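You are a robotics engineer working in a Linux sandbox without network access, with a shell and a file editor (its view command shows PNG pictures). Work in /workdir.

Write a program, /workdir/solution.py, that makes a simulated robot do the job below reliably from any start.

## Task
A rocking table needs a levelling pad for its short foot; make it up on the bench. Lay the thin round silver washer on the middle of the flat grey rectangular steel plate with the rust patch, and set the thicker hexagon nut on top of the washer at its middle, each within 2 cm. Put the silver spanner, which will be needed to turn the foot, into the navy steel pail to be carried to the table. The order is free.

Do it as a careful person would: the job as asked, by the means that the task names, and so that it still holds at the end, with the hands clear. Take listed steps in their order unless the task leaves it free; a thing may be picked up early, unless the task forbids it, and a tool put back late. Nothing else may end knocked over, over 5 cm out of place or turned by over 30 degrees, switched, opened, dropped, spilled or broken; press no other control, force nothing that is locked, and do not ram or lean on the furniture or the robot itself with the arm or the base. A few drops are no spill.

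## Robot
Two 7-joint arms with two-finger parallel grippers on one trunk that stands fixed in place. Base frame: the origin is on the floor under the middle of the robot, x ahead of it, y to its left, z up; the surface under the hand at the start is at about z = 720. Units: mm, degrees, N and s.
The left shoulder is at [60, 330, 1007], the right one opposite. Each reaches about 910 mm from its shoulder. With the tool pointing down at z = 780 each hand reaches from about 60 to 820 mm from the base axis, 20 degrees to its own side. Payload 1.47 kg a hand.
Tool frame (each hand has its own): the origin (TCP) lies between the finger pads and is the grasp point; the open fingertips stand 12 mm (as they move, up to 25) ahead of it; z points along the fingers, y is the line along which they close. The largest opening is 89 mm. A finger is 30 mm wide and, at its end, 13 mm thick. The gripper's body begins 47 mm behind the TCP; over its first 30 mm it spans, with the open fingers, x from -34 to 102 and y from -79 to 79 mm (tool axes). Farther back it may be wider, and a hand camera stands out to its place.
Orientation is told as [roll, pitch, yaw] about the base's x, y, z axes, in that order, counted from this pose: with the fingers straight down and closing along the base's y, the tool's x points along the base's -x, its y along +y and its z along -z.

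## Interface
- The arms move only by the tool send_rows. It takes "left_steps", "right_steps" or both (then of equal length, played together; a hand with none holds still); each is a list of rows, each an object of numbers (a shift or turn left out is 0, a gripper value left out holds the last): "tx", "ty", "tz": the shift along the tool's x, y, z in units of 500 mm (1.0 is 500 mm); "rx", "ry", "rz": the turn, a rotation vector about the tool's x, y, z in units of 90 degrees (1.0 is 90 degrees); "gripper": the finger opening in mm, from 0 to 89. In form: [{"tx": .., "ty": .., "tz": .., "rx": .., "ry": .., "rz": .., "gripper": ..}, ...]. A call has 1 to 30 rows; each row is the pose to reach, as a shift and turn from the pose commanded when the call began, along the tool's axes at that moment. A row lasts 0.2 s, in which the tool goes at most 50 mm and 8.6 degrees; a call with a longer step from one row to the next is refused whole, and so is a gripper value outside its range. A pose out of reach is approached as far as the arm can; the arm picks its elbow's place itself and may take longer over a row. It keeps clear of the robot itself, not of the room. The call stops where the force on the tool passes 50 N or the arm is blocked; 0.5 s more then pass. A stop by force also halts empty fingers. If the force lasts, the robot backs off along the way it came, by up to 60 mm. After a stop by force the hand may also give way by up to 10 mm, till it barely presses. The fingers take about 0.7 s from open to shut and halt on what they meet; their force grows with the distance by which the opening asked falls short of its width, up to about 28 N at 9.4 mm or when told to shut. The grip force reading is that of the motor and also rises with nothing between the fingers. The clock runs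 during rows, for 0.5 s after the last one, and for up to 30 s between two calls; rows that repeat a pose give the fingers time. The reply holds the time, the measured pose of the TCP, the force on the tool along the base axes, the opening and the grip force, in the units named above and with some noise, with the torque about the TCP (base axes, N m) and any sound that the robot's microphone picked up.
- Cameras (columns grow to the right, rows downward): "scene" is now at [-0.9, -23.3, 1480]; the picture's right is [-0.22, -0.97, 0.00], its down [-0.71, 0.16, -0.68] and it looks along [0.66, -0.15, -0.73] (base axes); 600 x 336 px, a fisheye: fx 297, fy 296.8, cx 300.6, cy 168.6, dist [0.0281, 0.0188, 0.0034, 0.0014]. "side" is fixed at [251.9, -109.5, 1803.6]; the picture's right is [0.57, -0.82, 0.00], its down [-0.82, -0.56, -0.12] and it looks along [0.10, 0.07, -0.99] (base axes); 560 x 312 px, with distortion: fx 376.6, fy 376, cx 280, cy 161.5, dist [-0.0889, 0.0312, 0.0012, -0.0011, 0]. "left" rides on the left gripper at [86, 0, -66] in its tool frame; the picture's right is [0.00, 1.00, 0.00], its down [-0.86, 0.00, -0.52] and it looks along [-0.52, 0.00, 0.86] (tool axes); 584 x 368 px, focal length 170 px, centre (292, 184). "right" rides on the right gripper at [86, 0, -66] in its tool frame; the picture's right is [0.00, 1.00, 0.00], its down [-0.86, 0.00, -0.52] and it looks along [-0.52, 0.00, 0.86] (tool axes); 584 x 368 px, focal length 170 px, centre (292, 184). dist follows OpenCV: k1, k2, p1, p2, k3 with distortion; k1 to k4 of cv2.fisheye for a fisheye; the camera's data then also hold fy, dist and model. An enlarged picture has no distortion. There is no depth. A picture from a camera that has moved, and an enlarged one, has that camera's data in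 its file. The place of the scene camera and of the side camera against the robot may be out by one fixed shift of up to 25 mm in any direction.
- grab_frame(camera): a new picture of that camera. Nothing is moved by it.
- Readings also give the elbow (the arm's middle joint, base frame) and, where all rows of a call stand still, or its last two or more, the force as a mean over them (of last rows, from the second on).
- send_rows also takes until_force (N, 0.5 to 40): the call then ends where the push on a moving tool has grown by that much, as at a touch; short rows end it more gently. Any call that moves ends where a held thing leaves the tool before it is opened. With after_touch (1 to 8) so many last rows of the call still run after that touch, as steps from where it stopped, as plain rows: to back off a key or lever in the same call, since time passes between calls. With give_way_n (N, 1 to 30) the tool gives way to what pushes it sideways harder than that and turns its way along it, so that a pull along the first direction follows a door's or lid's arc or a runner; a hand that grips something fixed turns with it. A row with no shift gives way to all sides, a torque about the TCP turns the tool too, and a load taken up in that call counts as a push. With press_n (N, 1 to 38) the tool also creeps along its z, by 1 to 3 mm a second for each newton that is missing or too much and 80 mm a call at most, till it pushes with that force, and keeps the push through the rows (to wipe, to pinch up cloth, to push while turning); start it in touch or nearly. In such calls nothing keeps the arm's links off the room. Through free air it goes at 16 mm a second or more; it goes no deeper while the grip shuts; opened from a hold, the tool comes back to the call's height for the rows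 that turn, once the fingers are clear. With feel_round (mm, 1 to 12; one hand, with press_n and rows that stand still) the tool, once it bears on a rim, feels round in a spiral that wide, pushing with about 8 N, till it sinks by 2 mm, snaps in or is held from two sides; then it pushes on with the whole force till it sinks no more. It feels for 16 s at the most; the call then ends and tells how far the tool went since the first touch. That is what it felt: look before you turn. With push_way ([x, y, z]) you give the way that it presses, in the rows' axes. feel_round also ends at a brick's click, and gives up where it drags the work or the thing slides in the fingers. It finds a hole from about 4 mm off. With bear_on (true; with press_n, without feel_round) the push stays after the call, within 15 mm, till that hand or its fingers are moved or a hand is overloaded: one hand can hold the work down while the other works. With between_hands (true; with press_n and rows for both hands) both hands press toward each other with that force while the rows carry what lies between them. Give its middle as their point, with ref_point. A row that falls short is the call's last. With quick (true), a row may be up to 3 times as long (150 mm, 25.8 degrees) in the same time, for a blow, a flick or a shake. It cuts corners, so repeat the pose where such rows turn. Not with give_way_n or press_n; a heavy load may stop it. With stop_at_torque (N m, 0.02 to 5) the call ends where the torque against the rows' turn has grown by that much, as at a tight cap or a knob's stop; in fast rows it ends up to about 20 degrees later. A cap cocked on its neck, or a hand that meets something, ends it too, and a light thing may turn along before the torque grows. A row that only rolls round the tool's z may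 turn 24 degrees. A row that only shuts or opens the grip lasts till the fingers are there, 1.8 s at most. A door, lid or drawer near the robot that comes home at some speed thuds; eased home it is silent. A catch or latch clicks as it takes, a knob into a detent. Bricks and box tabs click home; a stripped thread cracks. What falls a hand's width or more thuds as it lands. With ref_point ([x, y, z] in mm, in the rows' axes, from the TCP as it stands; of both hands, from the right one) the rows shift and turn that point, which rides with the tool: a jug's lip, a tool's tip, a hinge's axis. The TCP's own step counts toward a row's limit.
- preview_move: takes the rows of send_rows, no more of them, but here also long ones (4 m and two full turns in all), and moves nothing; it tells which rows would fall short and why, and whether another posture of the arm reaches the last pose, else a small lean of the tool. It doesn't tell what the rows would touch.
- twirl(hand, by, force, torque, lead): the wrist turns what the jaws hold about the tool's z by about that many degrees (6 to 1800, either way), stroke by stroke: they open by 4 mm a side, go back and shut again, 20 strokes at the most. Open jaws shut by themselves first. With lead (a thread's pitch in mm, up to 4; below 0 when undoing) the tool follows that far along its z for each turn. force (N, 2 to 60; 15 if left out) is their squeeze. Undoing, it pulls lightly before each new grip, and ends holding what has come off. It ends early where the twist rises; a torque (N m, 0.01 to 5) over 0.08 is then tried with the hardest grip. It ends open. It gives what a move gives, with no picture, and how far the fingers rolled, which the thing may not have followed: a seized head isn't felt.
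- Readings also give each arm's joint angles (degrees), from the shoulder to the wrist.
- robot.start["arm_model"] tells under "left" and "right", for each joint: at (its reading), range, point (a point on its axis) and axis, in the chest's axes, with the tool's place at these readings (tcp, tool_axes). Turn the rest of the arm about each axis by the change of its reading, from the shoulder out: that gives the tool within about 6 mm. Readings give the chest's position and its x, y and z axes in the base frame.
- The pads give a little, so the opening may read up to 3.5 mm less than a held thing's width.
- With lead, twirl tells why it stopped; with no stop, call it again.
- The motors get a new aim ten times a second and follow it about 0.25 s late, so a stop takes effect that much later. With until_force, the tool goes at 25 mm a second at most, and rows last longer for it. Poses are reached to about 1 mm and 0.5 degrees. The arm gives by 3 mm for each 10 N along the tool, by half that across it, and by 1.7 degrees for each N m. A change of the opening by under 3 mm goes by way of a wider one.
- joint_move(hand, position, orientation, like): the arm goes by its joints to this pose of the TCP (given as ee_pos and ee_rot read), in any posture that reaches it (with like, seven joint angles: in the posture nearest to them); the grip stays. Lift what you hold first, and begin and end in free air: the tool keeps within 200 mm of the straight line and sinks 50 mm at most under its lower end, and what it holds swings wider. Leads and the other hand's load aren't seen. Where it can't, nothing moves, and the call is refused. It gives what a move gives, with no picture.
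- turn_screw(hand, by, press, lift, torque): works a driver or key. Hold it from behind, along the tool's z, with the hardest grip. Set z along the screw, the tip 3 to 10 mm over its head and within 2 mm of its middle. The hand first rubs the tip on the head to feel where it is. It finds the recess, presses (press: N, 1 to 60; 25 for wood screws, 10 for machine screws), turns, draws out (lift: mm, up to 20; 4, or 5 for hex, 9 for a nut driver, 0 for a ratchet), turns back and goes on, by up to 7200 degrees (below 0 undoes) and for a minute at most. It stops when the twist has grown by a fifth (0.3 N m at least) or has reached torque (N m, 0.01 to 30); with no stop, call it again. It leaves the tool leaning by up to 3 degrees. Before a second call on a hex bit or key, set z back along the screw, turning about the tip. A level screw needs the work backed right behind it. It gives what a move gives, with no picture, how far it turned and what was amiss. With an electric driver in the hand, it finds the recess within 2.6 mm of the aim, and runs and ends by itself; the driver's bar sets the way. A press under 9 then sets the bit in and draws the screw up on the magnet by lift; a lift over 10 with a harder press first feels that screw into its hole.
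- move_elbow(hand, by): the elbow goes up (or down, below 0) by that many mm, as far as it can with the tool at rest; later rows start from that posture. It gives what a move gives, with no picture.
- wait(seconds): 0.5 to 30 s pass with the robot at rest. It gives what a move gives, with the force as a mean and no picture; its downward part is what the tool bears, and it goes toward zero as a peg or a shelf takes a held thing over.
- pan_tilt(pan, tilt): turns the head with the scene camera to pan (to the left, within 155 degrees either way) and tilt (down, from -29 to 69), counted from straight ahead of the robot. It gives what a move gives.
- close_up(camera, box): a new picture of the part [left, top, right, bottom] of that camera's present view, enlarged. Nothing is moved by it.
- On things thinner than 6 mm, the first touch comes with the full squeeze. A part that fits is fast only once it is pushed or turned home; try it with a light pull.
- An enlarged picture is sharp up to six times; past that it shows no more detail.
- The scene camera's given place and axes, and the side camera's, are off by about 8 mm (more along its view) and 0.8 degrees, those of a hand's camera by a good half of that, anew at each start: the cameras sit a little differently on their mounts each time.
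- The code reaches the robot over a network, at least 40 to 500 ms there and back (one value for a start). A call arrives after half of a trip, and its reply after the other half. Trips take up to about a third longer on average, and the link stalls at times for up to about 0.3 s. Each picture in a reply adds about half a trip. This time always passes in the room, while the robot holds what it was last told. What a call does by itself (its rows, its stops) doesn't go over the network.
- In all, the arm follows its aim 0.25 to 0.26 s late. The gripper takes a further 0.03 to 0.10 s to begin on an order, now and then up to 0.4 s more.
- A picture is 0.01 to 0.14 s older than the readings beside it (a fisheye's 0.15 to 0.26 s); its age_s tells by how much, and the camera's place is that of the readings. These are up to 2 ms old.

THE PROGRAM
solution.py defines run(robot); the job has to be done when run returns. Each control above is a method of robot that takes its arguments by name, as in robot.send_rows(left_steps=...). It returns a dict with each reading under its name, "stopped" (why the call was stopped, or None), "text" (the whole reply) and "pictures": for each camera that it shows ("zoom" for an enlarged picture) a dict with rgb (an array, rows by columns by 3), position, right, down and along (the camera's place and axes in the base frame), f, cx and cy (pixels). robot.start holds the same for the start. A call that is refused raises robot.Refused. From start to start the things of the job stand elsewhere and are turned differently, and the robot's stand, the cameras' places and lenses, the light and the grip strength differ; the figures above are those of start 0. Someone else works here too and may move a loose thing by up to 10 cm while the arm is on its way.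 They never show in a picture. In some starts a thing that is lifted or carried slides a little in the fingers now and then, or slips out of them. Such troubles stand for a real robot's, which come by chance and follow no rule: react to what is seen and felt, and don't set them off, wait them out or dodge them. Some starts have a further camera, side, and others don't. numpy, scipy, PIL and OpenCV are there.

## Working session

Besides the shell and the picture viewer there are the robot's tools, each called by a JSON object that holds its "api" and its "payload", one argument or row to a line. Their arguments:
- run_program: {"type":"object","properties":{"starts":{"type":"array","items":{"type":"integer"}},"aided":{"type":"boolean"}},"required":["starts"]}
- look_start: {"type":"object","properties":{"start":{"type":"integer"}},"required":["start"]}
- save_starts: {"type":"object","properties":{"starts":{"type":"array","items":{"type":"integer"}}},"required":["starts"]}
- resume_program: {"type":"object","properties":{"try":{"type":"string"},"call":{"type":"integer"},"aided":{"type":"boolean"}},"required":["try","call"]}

Start 0 reads:
time: 0.0
left_ee_pos: [361.4, 150.8, 1123.5]
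left_ee_rot: [0.0, 0.0, 0.0]
left_contact_force: [0.5, -0.3, -0.2]
left_ft_torque: [-0.01, 0.02, -0.01]
left_width: 89.0
left_finger_force: 0.1
left_joint angles: [45.8, -24.1, -11.3, 114.1, -4.6, 89.6, -144.5]
left_elbow: [19.2, 387.7, 1296.5]
right_ee_pos: [354.9, -165.4, 1171.3]
right_ee_rot: [0.0, 0.0, 0.0]
right_contact_force: [-0.2, -0.2, 0.0]
right_ft_torque: [-0.01, 0.01, 0.0]
right_width: 88.7
right_finger_force: 0.0
right_joint angles: [66.6, -27.0, -25.5, 105.5, -11.4, 99.0, -138.2]
right_elbow: [42.7, -422.3, 1289.5]
chest position: [-0.0, 0.0, 1006.9]
chest axes: [[1.0, -0.0002, 0.0], [0.0002, 1.0, 0.0], [0.0, 0.0, 1.0]]
head pan, tilt: [-12.9, 47.1]
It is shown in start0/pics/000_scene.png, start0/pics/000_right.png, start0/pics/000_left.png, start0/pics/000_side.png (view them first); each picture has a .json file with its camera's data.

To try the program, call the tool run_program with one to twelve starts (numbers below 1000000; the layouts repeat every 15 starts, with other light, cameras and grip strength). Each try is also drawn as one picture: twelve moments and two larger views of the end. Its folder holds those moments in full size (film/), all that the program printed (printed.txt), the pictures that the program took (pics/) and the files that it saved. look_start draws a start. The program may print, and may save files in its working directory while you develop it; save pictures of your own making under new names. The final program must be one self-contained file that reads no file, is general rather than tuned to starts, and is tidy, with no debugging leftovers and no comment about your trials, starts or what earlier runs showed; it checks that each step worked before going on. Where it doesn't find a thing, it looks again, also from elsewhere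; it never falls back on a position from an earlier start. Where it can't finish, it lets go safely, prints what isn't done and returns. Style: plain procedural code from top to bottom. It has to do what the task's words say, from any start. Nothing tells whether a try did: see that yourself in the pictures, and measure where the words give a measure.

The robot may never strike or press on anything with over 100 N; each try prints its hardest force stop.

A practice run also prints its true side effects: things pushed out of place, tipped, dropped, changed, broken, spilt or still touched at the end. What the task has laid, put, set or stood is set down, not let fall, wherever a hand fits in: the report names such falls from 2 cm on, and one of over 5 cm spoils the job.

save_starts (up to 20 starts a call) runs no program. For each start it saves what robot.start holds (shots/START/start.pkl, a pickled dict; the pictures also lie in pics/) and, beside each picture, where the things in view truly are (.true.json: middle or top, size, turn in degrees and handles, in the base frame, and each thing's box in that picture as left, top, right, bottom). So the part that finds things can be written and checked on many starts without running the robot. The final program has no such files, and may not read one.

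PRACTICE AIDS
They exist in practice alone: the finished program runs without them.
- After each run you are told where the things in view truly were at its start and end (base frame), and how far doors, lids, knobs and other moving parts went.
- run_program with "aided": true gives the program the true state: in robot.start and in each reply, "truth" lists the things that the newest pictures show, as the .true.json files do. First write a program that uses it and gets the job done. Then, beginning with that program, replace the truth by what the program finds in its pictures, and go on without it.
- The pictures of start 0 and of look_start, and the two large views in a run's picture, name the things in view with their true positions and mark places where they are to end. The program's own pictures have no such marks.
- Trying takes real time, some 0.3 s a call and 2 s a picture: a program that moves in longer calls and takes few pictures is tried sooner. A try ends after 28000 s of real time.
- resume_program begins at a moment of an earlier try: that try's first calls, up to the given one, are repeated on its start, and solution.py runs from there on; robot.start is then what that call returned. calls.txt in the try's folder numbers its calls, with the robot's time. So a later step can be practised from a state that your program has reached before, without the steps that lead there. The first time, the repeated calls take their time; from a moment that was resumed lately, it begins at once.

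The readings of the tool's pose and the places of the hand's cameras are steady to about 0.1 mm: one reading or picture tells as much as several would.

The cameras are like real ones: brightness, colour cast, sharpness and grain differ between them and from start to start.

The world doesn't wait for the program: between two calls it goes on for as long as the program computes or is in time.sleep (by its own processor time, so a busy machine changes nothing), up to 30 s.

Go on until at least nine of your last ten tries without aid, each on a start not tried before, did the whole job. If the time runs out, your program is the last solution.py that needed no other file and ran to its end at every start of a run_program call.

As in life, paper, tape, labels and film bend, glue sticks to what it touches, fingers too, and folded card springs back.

```bash
cd /workdir; ls -laR . | head -60; cat start0/pics/*.json; nproc; free -g; python3 -c "import cv2, scipy, numpy; print(cv2.__version__, scipy.__version__, numpy.__version__)"; pip list 2>/dev/null
```

```text
.:
total 16
drwxr-xr-x  4 agent agent 4096 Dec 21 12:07 .
drwxr-xr-x 22 root  root  4096 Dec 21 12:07 ..
drwxr-xr-x  2 agent agent 4096 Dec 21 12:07 pics
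drwxr-xr-x  3 agent agent 4096 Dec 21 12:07 start0

./pics:
total 8
drwxr-xr-x 2 agent agent 4096 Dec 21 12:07 .
drwxr-xr-x 4 agent agent 4096 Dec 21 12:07 ..

./start0:
total 12
drwxr-xr-x 3 agent agent 4096 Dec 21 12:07 .
drwxr-xr-x 4 agent agent 4096 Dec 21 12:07 ..
drwxr-xr-x 2 agent agent 4096 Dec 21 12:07 pics

./start0/pics:
total 1108
drwxr-xr-x 2 agent agent   4096 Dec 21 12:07 .
drwxr-xr-x 3 agent agent   4096 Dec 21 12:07 ..
-rw-r--r-- 1 agent agent    188 Jan  1  1970 000_left.json
-rw-r--r-- 1 agent agent 305315 Jan  1  1970 000_left.png
-rw-r--r-- 1 agent agent    194 Jan  1  1970 000_right.json
-rw-r--r-- 1 agent agent 294430 Jan  1  1970 000_right.png
-rw-r--r-- 1 agent agent    270 Jan  1  1970 000_scene.json
-rw-r--r-- 1 agent agent 263720 Jan  1  1970 000_scene.png
-rw-r--r-- 1 agent agent    273 Jan  1  1970 000_side.json
-rw-r--r-- 1 agent agent 241295 Jan  1  1970 000_side.png
{"position": [274.9, 151.0, 1189.3], "right": [0.0005, 1.0, 0.0003], "down": [0.856, -0.0006, 0.5169], "along": [0.5169, 0.0, -0.856], "f": 169.5, "cx": 292.0, "cy": 184.0, "age_s": 0.019}{"position": [268.8, -165.1, 1237.9], "right": [0.0004, 1.0, 0.0004], "down": [0.8561, -0.0005, 0.5167], "along": [0.5167, 0.0001, -0.8561], "f": 169.5, "cx": 292.0, "cy": 184.0, "age_s": 0.022}{"position": [-0.9, -23.3, 1480.0], "right": [-0.224, -0.9746, 0.0], "down": [-0.7142, 0.1642, -0.6804], "along": [0.6631, -0.1524, -0.7329], "f": 297.0, "cx": 300.6, "cy": 168.6, "fy": 296.8, "dist": [0.0281, 0.0188, 0.0034, 0.0014], "model": "fisheye", "age_s": 0.237}{"position": [251.9, -109.5, 1803.6], "right": [0.5675, -0.8234, 0.0], "down": [-0.8176, -0.5635, -0.118], "along": [0.0972, 0.067, -0.993], "f": 376.6, "cx": 280.0, "cy": 161.5, "fy": 376.0, "dist": [-0.0889, 0.0312, 0.0012, -0.0011, 0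], "model": "radial", "age_s": 0.063}2
               total        used        free      shared  buff/cache   available
Mem:               3           0           3           0           0           3
Swap:              0           0           0
4.12.0 1.16.1 2.3.5
```

View /workdir/start0/pics/000_scene.png

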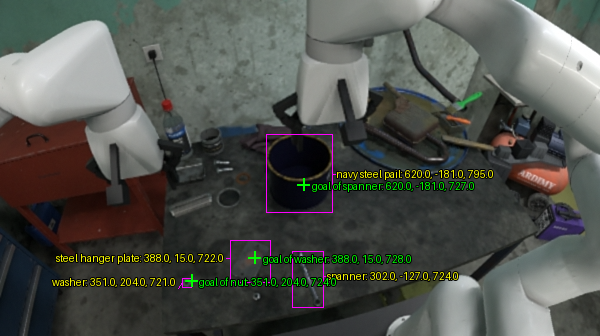

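View /workdir/start0/pics/000_right.png

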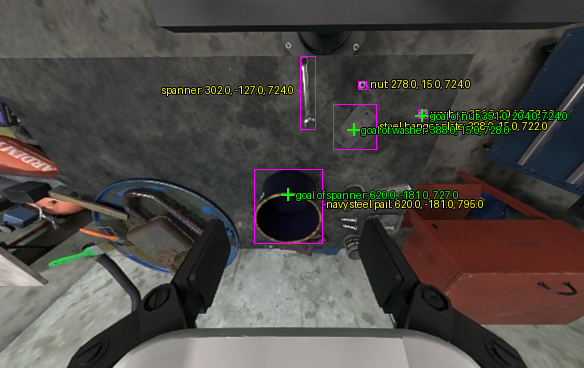

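View /workdir/start0/pics/000_left.png

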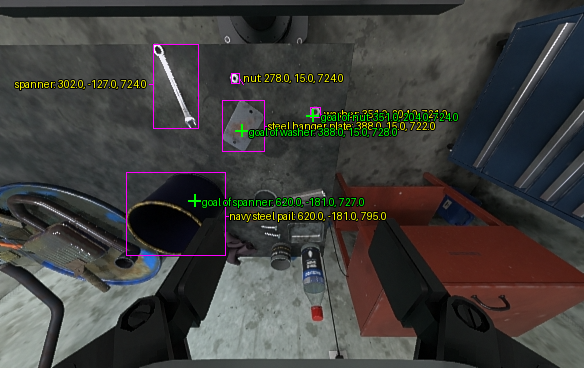

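View /workdir/start0/pics/000_side.png

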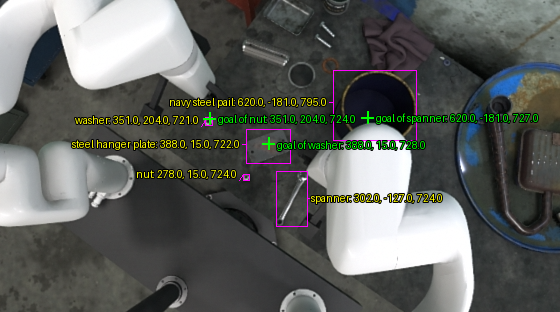

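{"api": "save_starts", "payload": {
  "starts": [0,1,2,3,4,5,6,7,8,9,10,11,12,13,14,15,16,17,18,19]
}}

```text
shots/0: start.pkl, pics/000_scene.true.json, pics/000_right.true.json, pics/000_left.true.json, pics/000_side.true.json
shots/1: start.pkl, pics/000_scene.true.json, pics/000_right.true.json, pics/000_left.true.json, pics/000_side.true.json
shots/2: start.pkl, pics/000_scene.true.json, pics/000_right.true.json, pics/000_left.true.json, pics/000_side.true.json
shots/3: start.pkl, pics/000_scene.true.json, pics/000_right.true.json, pics/000_left.true.json, pics/000_side.true.json
shots/4: start.pkl, pics/000_scene.true.json, pics/000_right.true.json, pics/000_left.true.json, pics/000_side.true.json
shots/5: start.pkl, pics/000_scene.true.json, pics/000_right.true.json, pics/000_left.true.json, pics/000_side.true.json
shots/6: start.pkl, pics/000_scene.true.json, pics/000_right.true.json, pics/000_left.true.json, pics/000_side.true.json
shots/7: start.pkl, pics/000_scene.true.json, pics/000_right.true.json, pics/000_left.true.json, pics/000_side.true.json
shots/8: start.pkl, pics/000_scene.true.json, pics/000_right.true.json, pics/000_left.true.json, pics/000_side.true.json
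shots/9: start.pkl, pics/000_scene.true.json, pics/000_right.true.json, pics/000_left.true.json, pics/000_side.true.json
shots/10: start.pkl, pics/000_scene.true.json, pics/000_right.true.json, pics/000_left.true.json, pics/000_side.true.json
shots/11: start.pkl, pics/000_scene.true.json, pics/000_right.true.json, pics/000_left.true.json, pics/000_side.true.json
shots/12: start.pkl, pics/000_scene.true.json, pics/000_right.true.json, pics/000_left.true.json, pics/000_side.true.json
shots/13: start.pkl, pics/000_scene.true.json, pics/000_right.true.json, pics/000_left.true.json, pics/000_side.true.json
shots/14: start.pkl, pics/000_scene.true.json, pics/000_right.true.json, pics/000_left.true.json, pics/000_side.true.json
shots/15: start.pkl, pics/000_scene.true.json, pics/000_right.true.json, pics/000_left.true.json, pics/000_side.true.json
shots/16: start.pkl, pics/000_scene.true.json, pics/000_right.true.json, pics/000_left.true.json, pics/000_side.true.json
shots/17: start.pkl, pics/000_scene.true.json, pics/000_right.true.json, pics/000_left.true.json, pics/000_side.true.json
shots/18: start.pkl, pics/000_scene.true.json, pics/000_right.true.json, pics/000_left.true.json, pics/000_side.true.json
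shots/19: start.pkl, pics/000_scene.true.json, pics/000_right.true.json, pics/000_left.true.json, pics/000_side.true.json
```

```bash
cd /workdir; ls shots/0 shots/0/pics; cat shots/0/pics/000_left.true.json; python3 -c "
import pickle
s=pickle.load(open('shots/0/start.pkl','rb'))
for k,v in s.items():
    if k=='pictures':
        for c,p in v.items(): print(c,{a:(b if a!='rgb' else b.shape) for a,b in p.items()})
    else: print(k,repr(v))
"
```

```text
shots/0:
pics
start.pkl

shots/0/pics:
000_left.json
000_left.png
000_left.true.json
000_right.json
000_right.png
000_right.true.json
000_scene.json
000_scene.png
000_scene.true.json
000_side.json
000_side.png
000_side.true.json
{"time_s": 0.0, "things": [{"name": "washer", "centre": [351.0, 204.0, 721.0], "size": [24.0, 24.0, 3.0], "yaw": 10.0, "tilt": 0, "foot_top_z": [720.0, 723.0], "box": [310, 107, 320, 117]}, {"name": "steel hanger plate", "centre": [388.0, 15.0, 722.0], "size": [120.0, 70.0, 5.0], "yaw": -35.0, "tilt": 0, "foot_top_z": [720.0, 725.0], "box": [222, 100, 264, 151]}, {"name": "nut", "centre": [278.0, 15.0, 724.0], "size": [19.0, 16.0, 8.0], "yaw": 176.0, "tilt": 0, "foot_top_z": [720.0, 728.0], "box": [231, 73, 239, 83]}, {"name": "spanner", "centre": [302.0, -127.0, 724.0], "size": [174.0, 30.0, 9.0], "yaw": 8.0, "tilt": 1, "foot_top_z": [718.0, 729.0], "handles": [[303.0, -128.0, 724.0]], "box": [153, 44, 198, 128]}, {"name": "navy steel pail", "centre": [620.0, -181.0, 795.0], "size": [190.0, 190.0, 150.0], "yaw": -7.0, "tilt": 0, "foot_top_z": [720.0, 870.0], "box": [126, 172, 225, 255]}]}stopped None
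text 'time: 0.0\nleft_ee_pos: [361.4, 150.8, 1123.5]\nleft_ee_rot: [0.0, 0.0, 0.0]\nleft_contact_force: [0.5, -0.3, -0.2]\nleft_ft_torque: [-0.01, 0.02, -0.01]\nleft_width: 89.0\nleft_finger_force: 0.1\nleft_joint angles: [45.8, -24.1, -11.3, 114.1, -4.6, 89.6, -144.5]\nleft_elbow: [19.2, 387.7, 1296.5]\nright_ee_pos: [354.9, -165.4, 1171.3]\nright_ee_rot: [0.0, 0.0, 0.0]\nright_contact_force: [-0.2, -0.2, 0.0]\nright_ft_torque: [-0.01, 0.01, 0.0]\nright_width: 88.7\nright_finger_force: 0.0\nright_joint angles: [66.6, -27.0, -25.5, 105.5, -11.4, 99.0, -138.2]\nright_elbow: [42.7, -422.3, 1289.5]\nchest position: [-0.0, 0.0, 1006.9]\nchest axes: [[1.0, -0.0002, 0.0], [0.0002, 1.0, 0.0], [0.0, 0.0, 1.0]]\nhead pan, tilt: [-12.9, 47.1]'
time 0.0
left_ee_pos [361.4, 150.8, 1123.5]
left_ee_rot [0.0, 0.0, 0.0]
left_contact_force [0.5, -0.3, -0.2]
left_ft_torque [-0.01, 0.02, -0.01]
left_width 89.0
left_finger_force 0.1
left_joint angles [45.8, -24.1, -11.3, 114.1, -4.6, 89.6, -144.5]
left_elbow [19.2, 387.7, 1296.5]
right_ee_pos [354.9, -165.4, 1171.3]
right_ee_rot [0.0, 0.0, 0.0]
right_contact_force [-0.2, -0.2, 0.0]
right_ft_torque [-0.01, 0.01, 0.0]
right_width 88.7
right_finger_force 0.0
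right_joint angles [66.6, -27.0, -25.5, 105.5, -11.4, 99.0, -138.2]
right_elbow [42.7, -422.3, 1289.5]
chest position [-0.0, 0.0, 1006.9]
chest axes [[1.0, -0.0002, 0.0], [0.0002, 1.0, 0.0], [0.0, 0.0, 1.0]]
head pan, tilt [-12.9, 47.1]
scene {'position': array([-9.00e-01, -2.33e+01,  1.48e+03]), 'right': array([-0.224 , -0.9746,  0.    ]), 'down': array([-0.7142,  0.1642, -0.6804]), 'along': array([ 0.6631, -0.1524, -0.7329]), 'f': 297.0, 'cx': 300.6, 'cy': 168.6, 'fy': 296.8, 'dist': array([0.0281, 0.0188, 0.0034, 0.0014]), 'model': 'fisheye', 'age_s': 0.237, 'rgb': (336, 600, 3)}
right {'position': array([ 268.8, -165.1, 1237.9]), 'right': array([4.e-04, 1.e+00, 4.e-04]), 'down': array([ 8.561e-01, -5.000e-04,  5.167e-01]), 'along': array([ 5.167e-01,  1.000e-04, -8.561e-01]), 'f': 169.5, 'cx': 292.0, 'cy': 184.0, 'age_s': 0.022, 'rgb': (368, 584, 3)}
left {'position': array([ 274.9,  151. , 1189.3]), 'right': array([5.e-04, 1.e+00, 3.e-04]), 'down': array([ 8.560e-01, -6.000e-04,  5.169e-01]), 'along': array([ 0.5169,  0.    , -0.856 ]), 'f': 169.5, 'cx': 292.0, 'cy': 184.0, 'age_s': 0.019, 'rgb': (368, 584, 3)}
side {'position': array([ 251.9, -109.5, 1803.6]), 'right': array([ 0.5675, -0.8234,  0.    ]), 'down': array([-0.8176, -0.5635, -0.118 ]), 'along': array([ 0.0972,  0.067 , -0.993 ]), 'f': 376.6, 'cx': 280.0, 'cy': 161.5, 'fy': 376.0, 'dist': array([-0.0889,  0.0312,  0.0012, -0.0011,  0.    ]), 'model': 'radial', 'age_s': 0.063, 'rgb': (312, 560, 3)}
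arm_model {'left': {'at': [45.81, -24.1, -11.28, 114.1, -4.58, 89.58, -144.49], 'range': [[-175.0, 175.0], [-116.0, 118.0], [-175.0, 175.0], [-3.0, 181.0], [-175.0, 175.0], [-95.0, 178.0], [-175.0, 175.0]], 'point': [[60.0, 330.0, 0.0], [60.0, 330.0, 0.0], [-23.4, 415.8, 267.5], [16.7, 389.2, 288.5], [299.5, 194.9, 363.3], [299.5, 194.9, 363.3], [361.4, 150.8, 266.3]], 'axis': [[0.0, 0.0, -1.0], [0.717, 0.6971, 0.0], [0.2846, -0.2927, -0.9129], [0.5787, 0.8116, -0.0798], [-0.8139, 0.581, 0.0072], [0.581, 0.8139, 0.0], [0.0, 0.0001, 1.0]], 'slides': [False, False, False, False, False, False, False], 'tcp': [361.4, 150.8, 116.5], 'tool_axes': [[-1.0, 0.0003, 0.0], [0.0003, 1.0, -0.0001], [0.0, -0.0001, -1.0]]}, 'right': {'at': [66.6, -26.97, -25.47, 105.5, -11.39, 99.0, -138.19], 'range': [[-175.0, 175.0], [-116.0, 118.0], [-175.0, 175.0], [-3.0, 181.0], [-175.0, 175.0], [-95.0, 178.0], [-175.0, 175.0]], 'point': [[60.0, -330.0, 0.0], [60.0, -330.0, 0.0], [7.2, -452.0, 261.1], [44.7, -422.1, 282.6], [298.3, -216.0, 411.2], [298.3, -216.0, 411.2], [354.9, -165.4, 314.2]], 'axis': [[0.0, 0.0, 1.0], [-0.9178, 0.3971, 0.0], [-0.1801, -0.4162, 0.8913], [-0.6764, 0.7103, 0.195], [0.7364, 0.6583, 0.1564], [-0.6665, 0.7455, 0.0], [0.0, 0.0, -1.0]], 'slides': [False, False, False, False, False, False, False], 'tcp': [354.9, -165.4, 164.4], 'tool_axes': [[-1.0, 0.0002, 0.0], [0.0002, 1.0, 0.0], [0.0, 0.0, -1.0]]}}
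```

```bash
cd /workdir; python3 -c "
import pickle,json,glob
for i in range(20):
    s=pickle.load(open(f'shots/{i}/start.pkl','rb'))
    print(i,s['left_ee_pos'],s['left_ee_rot'],s['right_ee_pos'],s['right_ee_rot'],s['chest position'],s['head pan, tilt'],[(c,p['rgb'].shape[:2],p['f']) for c,p in s['pictures'].items()])
    T={}
    for f in glob.glob(f'shots/{i}/pics/*.true.json'):
        d=json.load(open(f))
        for t in (d if isinstance(d,list) else d.get('things',[])):
            T[t['name']]={k:v for k,v in t.items() if k not in('name','box')}
    for k in sorted(T): print('    ',k,T[k])
" | head -150
```

```text
0 [361.4, 150.8, 1123.5] [0.0, 0.0, 0.0] [354.9, -165.4, 1171.3] [0.0, 0.0, 0.0] [-0.0, 0.0, 1006.9] [-12.9, 47.1] [('scene', (336, 600), 297.0), ('right', (368, 584), 169.5), ('left', (368, 584), 169.5), ('side', (312, 560), 376.6)]
     navy steel pail {'centre': [620.0, -181.0, 795.0], 'size': [190.0, 190.0, 150.0], 'yaw': -7.0, 'tilt': 0, 'foot_top_z': [720.0, 870.0]}
     nut {'centre': [278.0, 15.0, 724.0], 'size': [19.0, 16.0, 8.0], 'yaw': 176.0, 'tilt': 0, 'foot_top_z': [720.0, 728.0]}
     spanner {'centre': [302.0, -127.0, 724.0], 'size': [174.0, 30.0, 9.0], 'yaw': 8.0, 'tilt': 1, 'foot_top_z': [718.0, 729.0], 'handles': [[303.0, -128.0, 724.0]]}
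     steel hanger plate {'centre': [388.0, 15.0, 722.0], 'size': [120.0, 70.0, 5.0], 'yaw': -35.0, 'tilt': 0, 'foot_top_z': [720.0, 725.0]}
     washer {'centre': [351.0, 204.0, 721.0], 'size': [24.0, 24.0, 3.0], 'yaw': 10.0, 'tilt': 0, 'foot_top_z': [720.0, 723.0]}
1 [356.9, 161.2, 1089.2] [0.0, 0.0, 0.0] [406.7, -220.5, 1100.9] [0.0, 0.0, 0.0] [0.1, 0.1, 1007.1] [-37.7, 51.9] [('scene', (336, 600), 297.0), ('right', (368, 584), 169.5), ('left', (368, 584), 169.5), ('side', (312, 560), 397.7)]
     navy steel pail {'centre': [659.0, -185.0, 795.0], 'size': [190.0, 190.0, 150.0], 'yaw': -72.0, 'tilt': 0, 'foot_top_z': [720.0, 870.0]}
     nut {'centre': [339.0, -17.0, 724.0], 'size': [19.0, 16.0, 8.0], 'yaw': 22.0, 'tilt': 0, 'foot_top_z': [720.0, 728.0]}
     spanner {'centre': [385.0, -204.0, 724.0], 'size': [174.0, 30.0, 9.0], 'yaw': -79.0, 'tilt': 1, 'foot_top_z': [718.0, 729.0], 'handles': [[384.0, -205.0, 724.0]]}
     steel hanger plate {'centre': [475.0, 127.0, 722.0], 'size': [120.0, 70.0, 5.0], 'yaw': -118.0, 'tilt': 0, 'foot_top_z': [720.0, 725.0]}
     washer {'centre': [399.0, 180.0, 721.0], 'size': [24.0, 24.0, 3.0], 'yaw': -7.0, 'tilt': 0, 'foot_top_z': [720.0, 723.0]}
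2 [411.5, 212.0, 1111.6] [0.0, 0.0, 0.0] [352.4, -170.7, 1189.6] [0.0, 0.0, 0.0] [0.1, -0.1, 1007.1] [21.3, 41.4] [('scene', (336, 600), 297.0), ('right', (368, 584), 169.5), ('left', (368, 584), 169.5), ('side', (312, 560), 389.0)]
     chrome heat shield {'centre': [625.0, 235.0, 728.0], 'size': [147.0, 59.0, 17.0], 'yaw': -76.0, 'tilt': 0, 'foot_top_z': [720.0, 737.0]}
     navy steel pail {'centre': [433.0, -81.0, 795.0], 'size': [190.0, 190.0, 150.0], 'yaw': -165.0, 'tilt': 0, 'foot_top_z': [720.0, 870.0]}
     nut {'centre': [368.0, 63.0, 724.0], 'size': [19.0, 16.0, 8.0], 'yaw': 15.0, 'tilt': 0, 'foot_top_z': [720.0, 728.0]}
     spanner {'centre': [328.0, -261.0, 724.0], 'size': [174.0, 30.0, 9.0], 'yaw': -11.0, 'tilt': 1, 'foot_top_z': [718.0, 729.0], 'handles': [[329.0, -262.0, 724.0]]}
     steel hanger plate {'centre': [479.0, 123.0, 722.0], 'size': [120.0, 70.0, 5.0], 'yaw': 176.0, 'tilt': 0, 'foot_top_z': [720.0, 725.0]}
     washer {'centre': [401.0, 227.0, 721.0], 'size': [24.0, 24.0, 3.0], 'yaw': 73.0, 'tilt': 0, 'foot_top_z': [720.0, 723.0]}
3 [367.9, 281.1, 1091.9] [0.0, 0.0, 0.0] [319.0, -29.5, 1168.9] [0.0, 0.0, 0.0] [-0.0, 0.0, 1007.2] [-21.5, 68.8] [('scene', (336, 600), 297.0), ('right', (368, 584), 169.5), ('left', (368, 584), 169.5), ('side', (312, 560), 397.7)]
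     chrome heat shield {'centre': [625.0, 285.0, 728.0], 'size': [147.0, 59.0, 17.0], 'yaw': -76.0, 'tilt': 0, 'foot_top_z': [720.0, 737.0]}
     navy steel pail {'centre': [467.0, -165.0, 795.0], 'size': [190.0, 190.0, 150.0], 'yaw': 2.0, 'tilt': 0, 'foot_top_z': [720.0, 870.0]}
     nut {'centre': [322.0, 180.0, 724.0], 'size': [19.0, 16.0, 8.0], 'yaw': -14.0, 'tilt': 0, 'foot_top_z': [720.0, 728.0]}
     spanner {'centre': [268.0, -28.0, 724.0], 'size': [174.0, 30.0, 9.0], 'yaw': 137.0, 'tilt': 1, 'foot_top_z': [718.0, 729.0], 'handles': [[268.0, -27.0, 724.0]]}
     steel hanger plate {'centre': [437.0, 166.0, 722.0], 'size': [120.0, 70.0, 5.0], 'yaw': -70.0, 'tilt': 0, 'foot_top_z': [720.0, 725.0]}
     washer {'centre': [370.0, 352.0, 721.0], 'size': [24.0, 24.0, 3.0], 'yaw': -54.0, 'tilt': 0, 'foot_top_z': [720.0, 723.0]}
4 [358.1, 158.6, 1094.7] [0.0, 0.0, 0.0] [356.6, -161.4, 1127.7] [0.0, 0.0, 0.0] [0.0, -0.0, 1007.1] [-23.1, 40.6] [('scene', (336, 600), 297.0), ('right', (368, 584), 169.5), ('left', (368, 584), 169.5), ('side', (312, 560), 306.9)]
     navy steel pail {'centre': [545.0, -163.0, 795.0], 'size': [190.0, 190.0, 150.0], 'yaw': 80.0, 'tilt': 0, 'foot_top_z': [720.0, 870.0]}
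     nut {'centre': [336.0, 71.0, 724.0], 'size': [19.0, 16.0, 8.0], 'yaw': 77.0, 'tilt': 0, 'foot_top_z': [720.0, 728.0]}
     spanner {'centre': [384.0, -310.0, 724.0], 'size': [174.0, 30.0, 9.0], 'yaw': -99.0, 'tilt': 1, 'foot_top_z': [718.0, 729.0], 'handles': [[383.0, -311.0, 724.0]]}
     steel hanger plate {'centre': [539.0, 84.0, 722.0], 'size': [120.0, 70.0, 5.0], 'yaw': 21.0, 'tilt': 0, 'foot_top_z': [720.0, 725.0]}
     washer {'centre': [435.0, 169.0, 721.0], 'size': [24.0, 24.0, 3.0], 'yaw': 175.0, 'tilt': 0, 'foot_top_z': [720.0, 723.0]}
5 [408.1, 218.5, 1093.5] [0.0, -0.1, 0.0] [359.3, -155.5, 1140.1] [0.0, 0.0, 0.0] [-0.1, 0.1, 1007.0] [-2.0, 42.7] [('scene', (336, 600), 297.0), ('right', (368, 584), 169.5), ('left', (368, 584), 169.5), ('side', (312, 560), 272.1)]
     navy steel pail {'centre': [602.0, -156.0, 795.0], 'size': [190.0, 190.0, 150.0], 'yaw': -20.0, 'tilt': 0, 'foot_top_z': [720.0, 870.0]}
     nut {'centre': [306.0, 116.0, 724.0], 'size': [19.0, 16.0, 8.0], 'yaw': -172.0, 'tilt': 0, 'foot_top_z': [720.0, 728.0]}
     spanner {'centre': [355.0, -145.0, 724.0], 'size': [174.0, 30.0, 9.0], 'yaw': -56.0, 'tilt': 1, 'foot_top_z': [718.0, 729.0], 'handles': [[355.0, -146.0, 724.0]]}
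     steel hanger plate {'centre': [466.0, 84.0, 722.0], 'size': [120.0, 70.0, 5.0], 'yaw': -19.0, 'tilt': 0, 'foot_top_z': [720.0, 725.0]}
     washer {'centre': [412.0, 233.0, 721.0], 'size': [24.0, 24.0, 3.0], 'yaw': 16.0, 'tilt': 0, 'foot_top_z': [720.0, 723.0]}
6 [352.9, 169.5, 1187.8] [0.0, 0.0, 0.0] [368.3, -133.1, 1082.2] [0.0, 0.0, 0.0] [-0.2, 0.0, 1007.1] [-1.9, 68.8] [('scene', (336, 600), 297.0), ('right', (368, 584), 169.5), ('left', (368, 584), 169.5), ('side', (312, 560), 291.5)]
     navy steel pail {'centre': [602.0, -133.0, 795.0], 'size': [190.0, 190.0, 150.0], 'yaw': -145.0, 'tilt': 0, 'foot_top_z': [720.0, 870.0]}
     nut {'centre': [306.0, 32.0, 724.0], 'size': [19.0, 16.0, 8.0], 'yaw': 53.0, 'tilt': 0, 'foot_top_z': [720.0, 728.0]}
     spanner {'centre': [305.0, -196.0, 724.0], 'size': [174.0, 30.0, 9.0], 'yaw': 178.0, 'tilt': 1, 'foot_top_z': [718.0, 729.0], 'handles': [[304.0, -195.0, 724.0]]}
     steel hanger plate {'centre': [410.0, 126.0, 722.0], 'size': [120.0, 70.0, 5.0], 'yaw': 6.0, 'tilt': 0, 'foot_top_z': [720.0, 725.0]}
     washer {'centre': [356.0, 198.0, 721.0], 'size': [24.0, 24.0, 3.0], 'yaw': 72.0, 'tilt': 0, 'foot_top_z': [720.0, 723.0]}
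7 [373.7, 117.2, 1084.8] [0.0, 0.0, 0.0] [358.3, -157.7, 1153.5] [0.0, 0.0, 0.0] [-0.1, -0.1, 1007.0] [-23.0, 41.6] [('scene', (336, 600), 297.0), ('right', (368, 584), 169.5), ('left', (368, 584), 169.5), ('side', (312, 560), 285.6)]
     chrome heat shield {'centre': [625.0, 235.0, 728.0], 'size': [147.0, 59.0, 17.0], 'yaw': -76.0, 'tilt': 0, 'foot_top_z': [720.0, 737.0]}
     exhaust paint lid {'centre': [625.0, 105.0, 722.0], 'size': [80.0, 78.0, 5.0], 'yaw': -90.0, 'tilt': 0, 'foot_top_z': [720.0, 725.0]}
     navy steel pail {'centre': [616.0, -76.0, 795.0], 'size': [190.0, 190.0, 150.0], 'yaw': 87.0, 'tilt': 0, 'foot_top_z': [720.0, 870.0]}
     nut {'centre': [233.0, 56.0, 724.0], 'size': [19.0, 16.0, 8.0], 'yaw': 122.0, 'tilt': 0, 'foot_top_z': [720.0, 728.0]}
     spanner {'centre': [298.0, -208.0, 724.0], 'size': [174.0, 30.0, 9.0], 'yaw': 57.0, 'tilt': 1, 'foot_top_z': [718.0, 729.0], 'handles': [[299.0, -208.0, 724.0]]}
     steel hanger plate {'centre': [389.0, -17.0, 722.0], 'size': [120.0, 70.0, 5.0], 'yaw': -97.0, 'tilt': 0, 'foot_top_z': [720.0, 725.0]}
     washer {'centre': [334.0, 109.0, 721.0], 'size': [24.0, 24.0, 3.0], 'yaw': 126.0, 'tilt': 0, 'foot_top_z': [720.0, 723.0]}
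8 [362.7, 147.9, 1139.8] [0.0, 0.0, 0.0] [372.5, -121.0, 1153.0] [0.0, 0.0, 0.0] [-0.1, 0.1, 1007.1] [13.6, 38.9] [('scene', (336, 600), 297.0), ('right', (368, 584), 169.5), ('left', (368, 584), 169.5), ('side', (312, 560), 397.7)]
     navy steel pail {'centre': [644.0, -184.0, 795.0], 'size': [190.0, 190.0, 150.0], 'yaw': -84.0, 'tilt': 0, 'foot_top_z': [720.0, 870.0]}
     nut {'centre': [258.0, 90.0, 724.0], 'size': [19.0, 16.0, 8.0], 'yaw': 105.0, 'tilt': 0, 'foot_top_z': [720.0, 728.0]}
     spanner {'centre': [296.0, -140.0, 724.0], 'size': [174.0, 30.0, 9.0], 'yaw': 150.0, 'tilt': 1, 'foot_top_z': [718.0, 729.0], 'handles': [[296.0, -139.0, 724.0]]}
     steel hanger plate {'centre': [471.0, 35.0, 722.0], 'size': [120.0, 70.0, 5.0], 'yaw': 50.0, 'tilt': 0, 'foot_top_z': [720.0, 725.0]}
     washer {'centre': [397.0, 240.0, 721.0], 'size': [24.0, 24.0, 3.0], 'yaw': -24.0, 'tilt': 0, 'foot_top_z': [720.0, 723.0]}
9 [398.5, 235.5, 1083.6] [0.0, 0.0, 0.0] [377.4, -104.4, 1126.3] [0.0, 0.0, 0.0] [0.2, -0.0, 1007.0] [0.0, 55.2] [('scene', (336, 600), 297.0), ('right', (368, 584), 169.5), ('left', (368, 584), 169.5), ('side', (312, 560), 365.1)]
     chrome heat shield {'centre': [675.0, 235.0, 728.0], 'size': [147.0, 59.0, 17.0], 'yaw': -76.0, 'tilt': 0, 'foot_top_z': [720.0, 737.0]}
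     navy steel pail {'centre': [694.0, -97.0, 795.0], 'size': [190.0, 190.0, 150.0], 'yaw': -91.0, 'tilt': 0, 'foot_top_z': [720.0, 870.0]}
     nut {'centre': [345.0, 59.0, 724.0], 'size': [19.0, 16.0, 8.0], 'yaw': 111.0, 'tilt': 0, 'foot_top_z': [720.0, 728.0]}
     spanner {'centre': [418.0, -26.0, 724.0], 'size': [174.0, 30.0, 9.0], 'yaw': 169.0, 'tilt': 1, 'foot_top_z': [718.0, 729.0], 'handles': [[417.0, -25.0, 724.0]]}
     steel hanger plate {'centre': [530.0, 105.0, 722.0], 'size': [120.0, 70.0, 5.0], 'yaw': -115.0, 'tilt': 0, 'foot_top_z': [720.0, 725.0]}
     washer {'centre': [376.0, 130.0, 721.0], 'size': [24.0, 24.0, 3.0], 'yaw': -64.0, 'tilt': 0, 'foot_top_z': [720.0, 723.0]}
10 [368.1, 133.3, 1180.5] [0.0, 0.0, 0.0] [342.3, -190.2, 1132.4] [0.0, 0.0, 0.0] [-0.1, 0.1, 1007.0] [18.1, 46.7] [('scene', (336, 600), 297.0), ('right', (368, 584), 169.5), ('left', (368, 584), 169.5), ('side', (312, 560), 389.9)]
     navy steel pail {'centre': [680.0, -208.0, 795.0], 'size': [190.0, 190.0, 150.0], 'yaw': -101.0, 'tilt': 0, 'foot_top_z': [720.0, 870.0]}
     nut {'centre': [390.0, 188.0, 724.0], 'size': [19.0, 16.0, 8.0], 'yaw': 35.0, 'tilt': 0, 'foot_top_z': [720.0, 728.0]}
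     spanner {'centre': [327.0, -167.0, 724.0], 'size': [174.0, 30.0, 9.0], 'yaw': 157.0, 'tilt': 1, 'foot_top_z': [718.0, 729.0], 'handles': [[327.0, -166.0, 724.0]]}
     steel hanger plate {'centre': [559.0, 117.0, 722.0], 'size': [120.0, 70.0, 5.0], 'yaw': 74.0, 'tilt': 0, 'foot_top_z': [720.0, 725.0]}
     washer {'centre': [425.0, 214.0, 721.0], 'size': [24.0, 24.0, 3.0], 'yaw': -136.0, 'tilt': 0, 'foot_top_z': [720.0, 723.0]}
11 [378.2, 101.6, 1106.7] [0.0, 0.0, 0.0] [338.2, -197.4, 1123.2] [0.0, 0.0, 0.0] [0.0, -0.0, 1007.0] [1.3, 68.8] [('scene', (336, 600), 297.0), ('right', (368, 584), 169.5), ('left', (368, 584), 169.5), ('side', (312, 560), 270.6)]
     navy steel pail {'centre': [473.0, -181.0, 795.0], 'size': [190.0, 190.0, 150.0], 'yaw': 83.0, 'tilt': 0, 'foot_top_z': [720.0, 870.0]}
     nut {'centre': [225.0, 6.0, 724.0], 'size': [19.0, 16.0, 8.0], 'yaw': 102.0, 'tilt': 0, 'foot_top_z': [720.0, 728.0]}
     spanner {'centre': [276.0, -291.0, 724.0], 'size': [174.0, 30.0, 9.0], 'yaw': 93.0, 'tilt': 1, 'foot_top_z': [718.0, 729.0], 'handles': [[277.0, -290.0, 724.0]]}
     steel hanger plate {'centre': [418.0, 63.0, 722.0], 'size': [120.0, 70.0, 5.0], 'yaw': -36.0, 'tilt': 0, 'foot_top_z': [720.0, 725.0]}
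     washer {'centre': [264.0, 133.0, 721.0], 'size': [24.0, 24.0, 3.0], 'yaw': 104.0, 'tilt': 0, 'foot_top_z': [720.0, 723.0]}
12 [355.7, 163.7, 1120.8] [0.0, 0.0, 0.0] [378.5, -100.3, 1082.3] [0.0, 0.0, 0.0] [-0.0, 0.1, 1007.0] [-15.6, 66.1] [('scene', (336, 600), 297.0), ('right', (368, 584), 169.5), ('left', (368, 584), 169.5), ('side', (312, 560), 397.7)]
     navy steel pail {'centre': [511.0, -173.0, 795.0], 'size': [190.0, 190.0, 150.0], 'yaw': -155.0, 'tilt': 0, 'foot_top_z': [720.0, 870.0]}
     nut {'centre': [285.0, 132.0, 724.0], 'size': [19.0, 16.0, 8.0], 'yaw': -87.0, 'tilt': 0, 'foot_top_z': [720.0, 728.0]}
     spanner {'centre': [298.0, -204.0, 724.0], 'size': [174.0, 30.0, 9.0], 'yaw': 70.0, 'tilt': 1, 'foot_top_z': [718.0, 729.0], 'handles': [[299.0, -204.0, 724.0]]}
     steel hanger plate {'centre': [479.0, 117.0, 722.0], 'size': [120.0, 70.0, 5.0], 'yaw': -179.0, 'tilt': 0, 'foot_top_z': [720.0, 725.0]}
     washer {'centre': [348.0, 286.0, 721.0], 'size': [24.0, 24.0, 3.0], 'yaw': 132.0, 'tilt': 0, 'foot_top_z': [720.0, 723.0]}
13 [347.8, 179.9, 1110.6] [0.0, 0.0, 0.0] [375.9, -109.3, 1116.5] [0.0, 0.0, 0.0] [-0.1, -0.0, 1007.2] [7.0, 55.0] [('scene', (336, 600), 297.0), ('right', (368, 584), 169.5), ('left', (368, 584), 169.5), ('side', (312, 560), 397.7)]
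     navy steel pail {'centre': [623.0, -205.0, 795.0], 'size': [190.0, 190.0, 150.0], 'yaw': -7.0, 'tilt': 0, 'foot_top_z': [720.0, 870.0]}
     nut {'centre': [263.0, 72.0, 724.0], 'size': [19.0, 16.0, 8.0], 'yaw': 10.0, 'tilt': 0, 'foot_top_z': [720.0, 728.0]}
     spanner {'centre': [325.0, -40.0, 724.0], 'size': [174.0, 30.0, 9.0], 'yaw': 108.0, 'tilt': 1, 'foot_top_z': [718.0, 729.0], 'handles': [[325.0, -39.0, 724.0]]}
     steel hanger plate {'centre': [415.0, 203.0, 722.0], 'size': [120.0, 70.0, 5.0], 'yaw': 101.0, 'tilt': 0, 'foot_top_z': [720.0, 725.0]}
     washer {'centre': [326.0, 254.0, 721.0], 'size': [24.0, 24.0, 3.0], 'yaw': -126.0, 'tilt': 0, 'foot_top_z': [720.0, 723.0]}
14 [371.9, 122.4, 1162.3] [0.0, 0.0, 0.0] [364.8, -142.4, 1161.9] [0.0, 0.0, 0.0] [0.1, 0.2, 1007.0] [4.9, 45.9] [('scene', (336, 600), 297.0), ('right', (368, 584), 169.5), ('left', (368, 584), 169.5), ('side', (312, 560), 295.6)]
     navy steel pail {'centre': [521.0, -148.0, 795.0], 'size': [190.0, 190.0, 150.0], 'yaw': -43.0, 'tilt': 0, 'foot_top_z': [720.0, 870.0]}
     nut {'centre': [271.0, 47.0, 724.0], 'size': [19.0, 16.0, 8.0], 'yaw': -64.0, 'tilt': 0, 'foot_top_z': [720.0, 728.0]}
     spanner {'centre': [291.0, -168.0, 724.0], 'size': [174.0, 30.0, 9.0], 'yaw': 137.0, 'tilt': 1, 'foot_top_z': [718.0, 729.0], 'handles': [[291.0, -167.0, 724.0]]}
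     steel hanger plate {'centre': [468.0, 63.0, 722.0], 'size': [120.0, 70.0, 5.0], 'yaw': 85.0, 'tilt': 0, 'foot_top_z': [720.0, 725.0]}
     washer {'centre': [324.0, 125.0, 721.0], 'size': [24.0, 24.0, 3.0], 'yaw': -83.0, 'tilt': 0, 'foot_top_z': [720.0, 723.0]}
15 [361.6, 150.3, 1114.9] [0.0, 0.0, 0.0] [356.6, -161.7, 1087.8] [0.0, 0.0, 0.0] [0.3, -0.1, 1007.1] [-26.2, 37.9] [('scene', (336, 600), 297.0), ('right', (368, 584), 169.5), ('left', (368, 584), 169.5), ('side', (312, 560), 346.9)]
     navy steel pail {'centre': [620.0, -181.0, 795.0], 'size': [190.0, 190.0, 150.0], 'yaw': -7.0, 'tilt': 0, 'foot_top_z': [720.0, 870.0]}
     nut {'centre': [278.0, 15.0, 724.0], 'size': [19.0, 16.0, 8.0], 'yaw': 176.0, 'tilt': 0, 'foot_top_z': [720.0, 728.0]}
     spanner {'centre': [302.0, -127.0, 724.0], 'size': [174.0, 30.0, 9.0], 'yaw': 8.0, 'tilt': 1, 'foot_top_z': [718.0, 729.0], 'handles': [[303.0, -128.0, 724.0]]}
     steel hanger plate {'centre': [388.0, 15.0, 722.0], 'size': [120.0, 70.0, 5.0], 'yaw': -35.0, 'tilt': 0, 'foot_top_z': [720.0, 725.0]}
     washer {'centre': [351.0, 204.0, 721.0], 'size': [24.0, 24.0, 3.0], 'yaw': 10.0, 'tilt': 0, 'foot_top_z': [720.0, 723.0]}
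16 [368.7, 132.1, 1138.9] [0.0, 0.0, 0.0] [356.6, -162.0, 1098.3] [0.0, 0.0, 0.0] [-0.1, 0.0, 1007.1] [22.8, 68.8] [('scene', (336, 600), 297.0), ('right', (368, 584), 169.5), ('left', (368, 584), 169.5), ('side', (312, 560), 397.7)]
     navy steel pail {'centre': [659.0, -185.0, 795.0], 'size': [190.0, 190.0, 150.0], 'yaw': -72.0, 'tilt': 0, 'foot_top_z': [720.0, 870.0]}
     nut {'centre': [339.0, -17.0, 724.0], 'size': [19.0, 16.0, 8.0], 'yaw': 22.0, 'tilt': 0, 'foot_top_z': [720.0, 728.0]}
     spanner {'centre': [385.0, -204.0, 724.0], 'size': [174.0, 30.0, 9.0], 'yaw': -79.0, 'tilt': 1, 'foot_top_z': [718.0, 729.0], 'handles': [[384.0, -205.0, 724.0]]}
     steel hanger plate {'centre': [475.0, 127.0, 722.0], 'size': [120.0, 70.0, 5.0], 'yaw': -118.0, 'tilt': 0, 'foot_top_z': [720.0, 725.0]}
     washer {'centre': [399.0, 180.0, 721.0], 'size': [24.0, 24.0, 3.0], 'yaw': -7.0, 'tilt': 0, 'foot_top_z': [720.0, 723.0]}
17 [362.3, 148.6, 1128.4] [0.0, 0.0, 0.0] [366.3, -138.2, 1103.7] [0.0, 0.0, 0.0] [-0.0, 0.1, 1006.8] [13.1, 40.6] [('scene', (336, 600), 297.0), ('right', (368, 584), 169.5), ('left', (368, 584), 169.5), ('side', (312, 560), 342.7)]
     navy steel pail {'centre': [433.0, -81.0, 795.0], 'size': [190.0, 190.0, 150.0], 'yaw': -165.0, 'tilt': 0, 'foot_top_z': [720.0, 870.0]}
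     nut {'centre': [368.0, 63.0, 724.0], 'size': [19.0, 16.0, 8.0], 'yaw': 15.0, 'tilt': 0, 'foot_top_z': [720.0, 728.0]}
     spanner {'centre': [328.0, -261.0, 724.0], 'size': [174.0, 30.0, 9.0], 'yaw': -11.0, 'tilt': 1, 'foot_top_z': [718.0, 729.0], 'handles': [[329.0, -262.0, 724.0]]}
     steel hanger plate {'centre': [479.0, 123.0, 722.0], 'size': [120.0, 70.0, 5.0], 'yaw': 176.0, 'tilt': 0, 'foot_top_z': [720.0, 725.0]}
     washer {'centre': [401.0, 227.0, 721.0], 'size': [24.0, 24.0, 3.0], 'yaw': 73.0, 'tilt': 0, 'foot_top_z': [720.0, 723.0]}
18 [364.3, 285.6, 1121.2] [0.0, 0.0, 0.0] [317.9, -40.6, 1161.5] [0.0, 0.0, 0.0] [0.0, -0.0, 1006.9] [20.8, 47.7] [('scene', (336, 600), 297.0), ('right', (368, 584), 169.5), ('left', (368, 584), 169.5), ('side', (312, 560), 393.3)]
     navy steel pail {'centre': [467.0, -165.0, 795.0], 'size': [190.0, 190.0, 150.0], 'yaw': 2.0, 'tilt': 0, 'foot_top_z': [720.0, 870.0]}
     nut {'centre': [322.0, 180.0, 724.0], 'size': [19.0, 16.0, 8.0], 'yaw': -14.0, 'tilt': 0, 'foot_top_z': [720.0, 728.0]}
     spanner {'centre': [268.0, -28.0, 724.0], 'size': [174.0, 30.0, 9.0], 'yaw': 137.0, 'tilt': 1, 'foot_top_z': [718.0, 729.0], 'handles': [[268.0, -27.0, 724.0]]}
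     steel hanger plate {'centre': [437.0, 166.0, 722.0], 'size': [120.0, 70.0, 5.0], 'yaw': -70.0, 'tilt': 0, 'foot_top_z': [720.0, 725.0]}
     washer {'centre': [370.0, 352.0, 721.0], 'size': [24.0, 24.0, 3.0], 'yaw': -54.0, 'tilt': 0, 'foot_top_z': [720.0, 723.0]}
19 [365.6, 140.6, 1162.4] [0.0, 0.0, 0.0] [391.3, -246.8, 1097.2] [0.0, 0.0, 0.0] [0.1, 0.0, 1007.0] [2.4, 63.1] [('scene', (336, 600), 297.0), ('right', (368, 584), 169.5), ('left', (368, 584), 169.5), ('side', (312, 560), 371.1)]
     navy steel pail {'centre': [545.0, -163.0, 795.0], 'size': [190.0, 190.0, 150.0], 'yaw': 80.0, 'tilt': 0, 'foot_top_z': [720.0, 870.0]}
     nut {'centre': [336.0, 71.0, 724.0], 'size': [19.0, 16.0, 8.0], 'yaw': 77.0, 'tilt': 0, 'foot_top_z': [720.0, 728.0]}
     spanner {'centre': [384.0, -310.0, 724.0], 'size': [174.0, 30.0, 9.0], 'yaw': -99.0, 'tilt': 1, 'foot_top_z': [718.0, 729.0], 'handles': [[383.0, -311.0, 724.0]]}
     steel hanger plate {'centre': [539.0, 84.0, 722.0], 'size': [120.0, 70.0, 5.0], 'yaw': 21.0, 'tilt': 0, 'foot_top_z': [720.0, 725.0]}
     washer {'centre': [435.0, 169.0, 721.0], 'size': [24.0, 24.0, 3.0], 'yaw': 175.0, 'tilt': 0, 'foot_top_z': [720.0, 723.0]}
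```

```bash
cd /workdir; mkdir -p dev view; cat > dev/mont.py <<'E'
import sys,cv2,numpy as np
def mont(ims,cols,out,scale=1):
    ims=[cv2.imread(i) if isinstance(i,str) else i for i in ims]
    h=max(i.shape[0] for i in ims);w=max(i.shape[1] for i in ims)
    rows=(len(ims)+cols-1)//cols
    M=np.zeros((rows*h,cols*w,3),np.uint8)
    for k,i in enumerate(ims):
        M[k//cols*h:k//cols*h+i.shape[0],k%cols*w:k%cols*w+i.shape[1]]=i
    if scale!=1: M=cv2.resize(M,None,fx=scale,fy=scale,interpolation=cv2.INTER_CUBIC if scale>1 else cv2.INTER_AREA)
    cv2.imwrite(out,M)
if __name__=='__main__':
    mont(sys.argv[3:],int(sys.argv[1]),sys.argv[2])
E
python3 dev/mont.py 3 view/l.png shots/{0..11}/pics/000_left.png; python3 dev/mont.py 3 view/s.png shots/{0..11}/pics/000_scene.png;python3 dev/mont.py 3 view/r.png shots/{0..11}/pics/000_right.png
```

```text
(no output)
```

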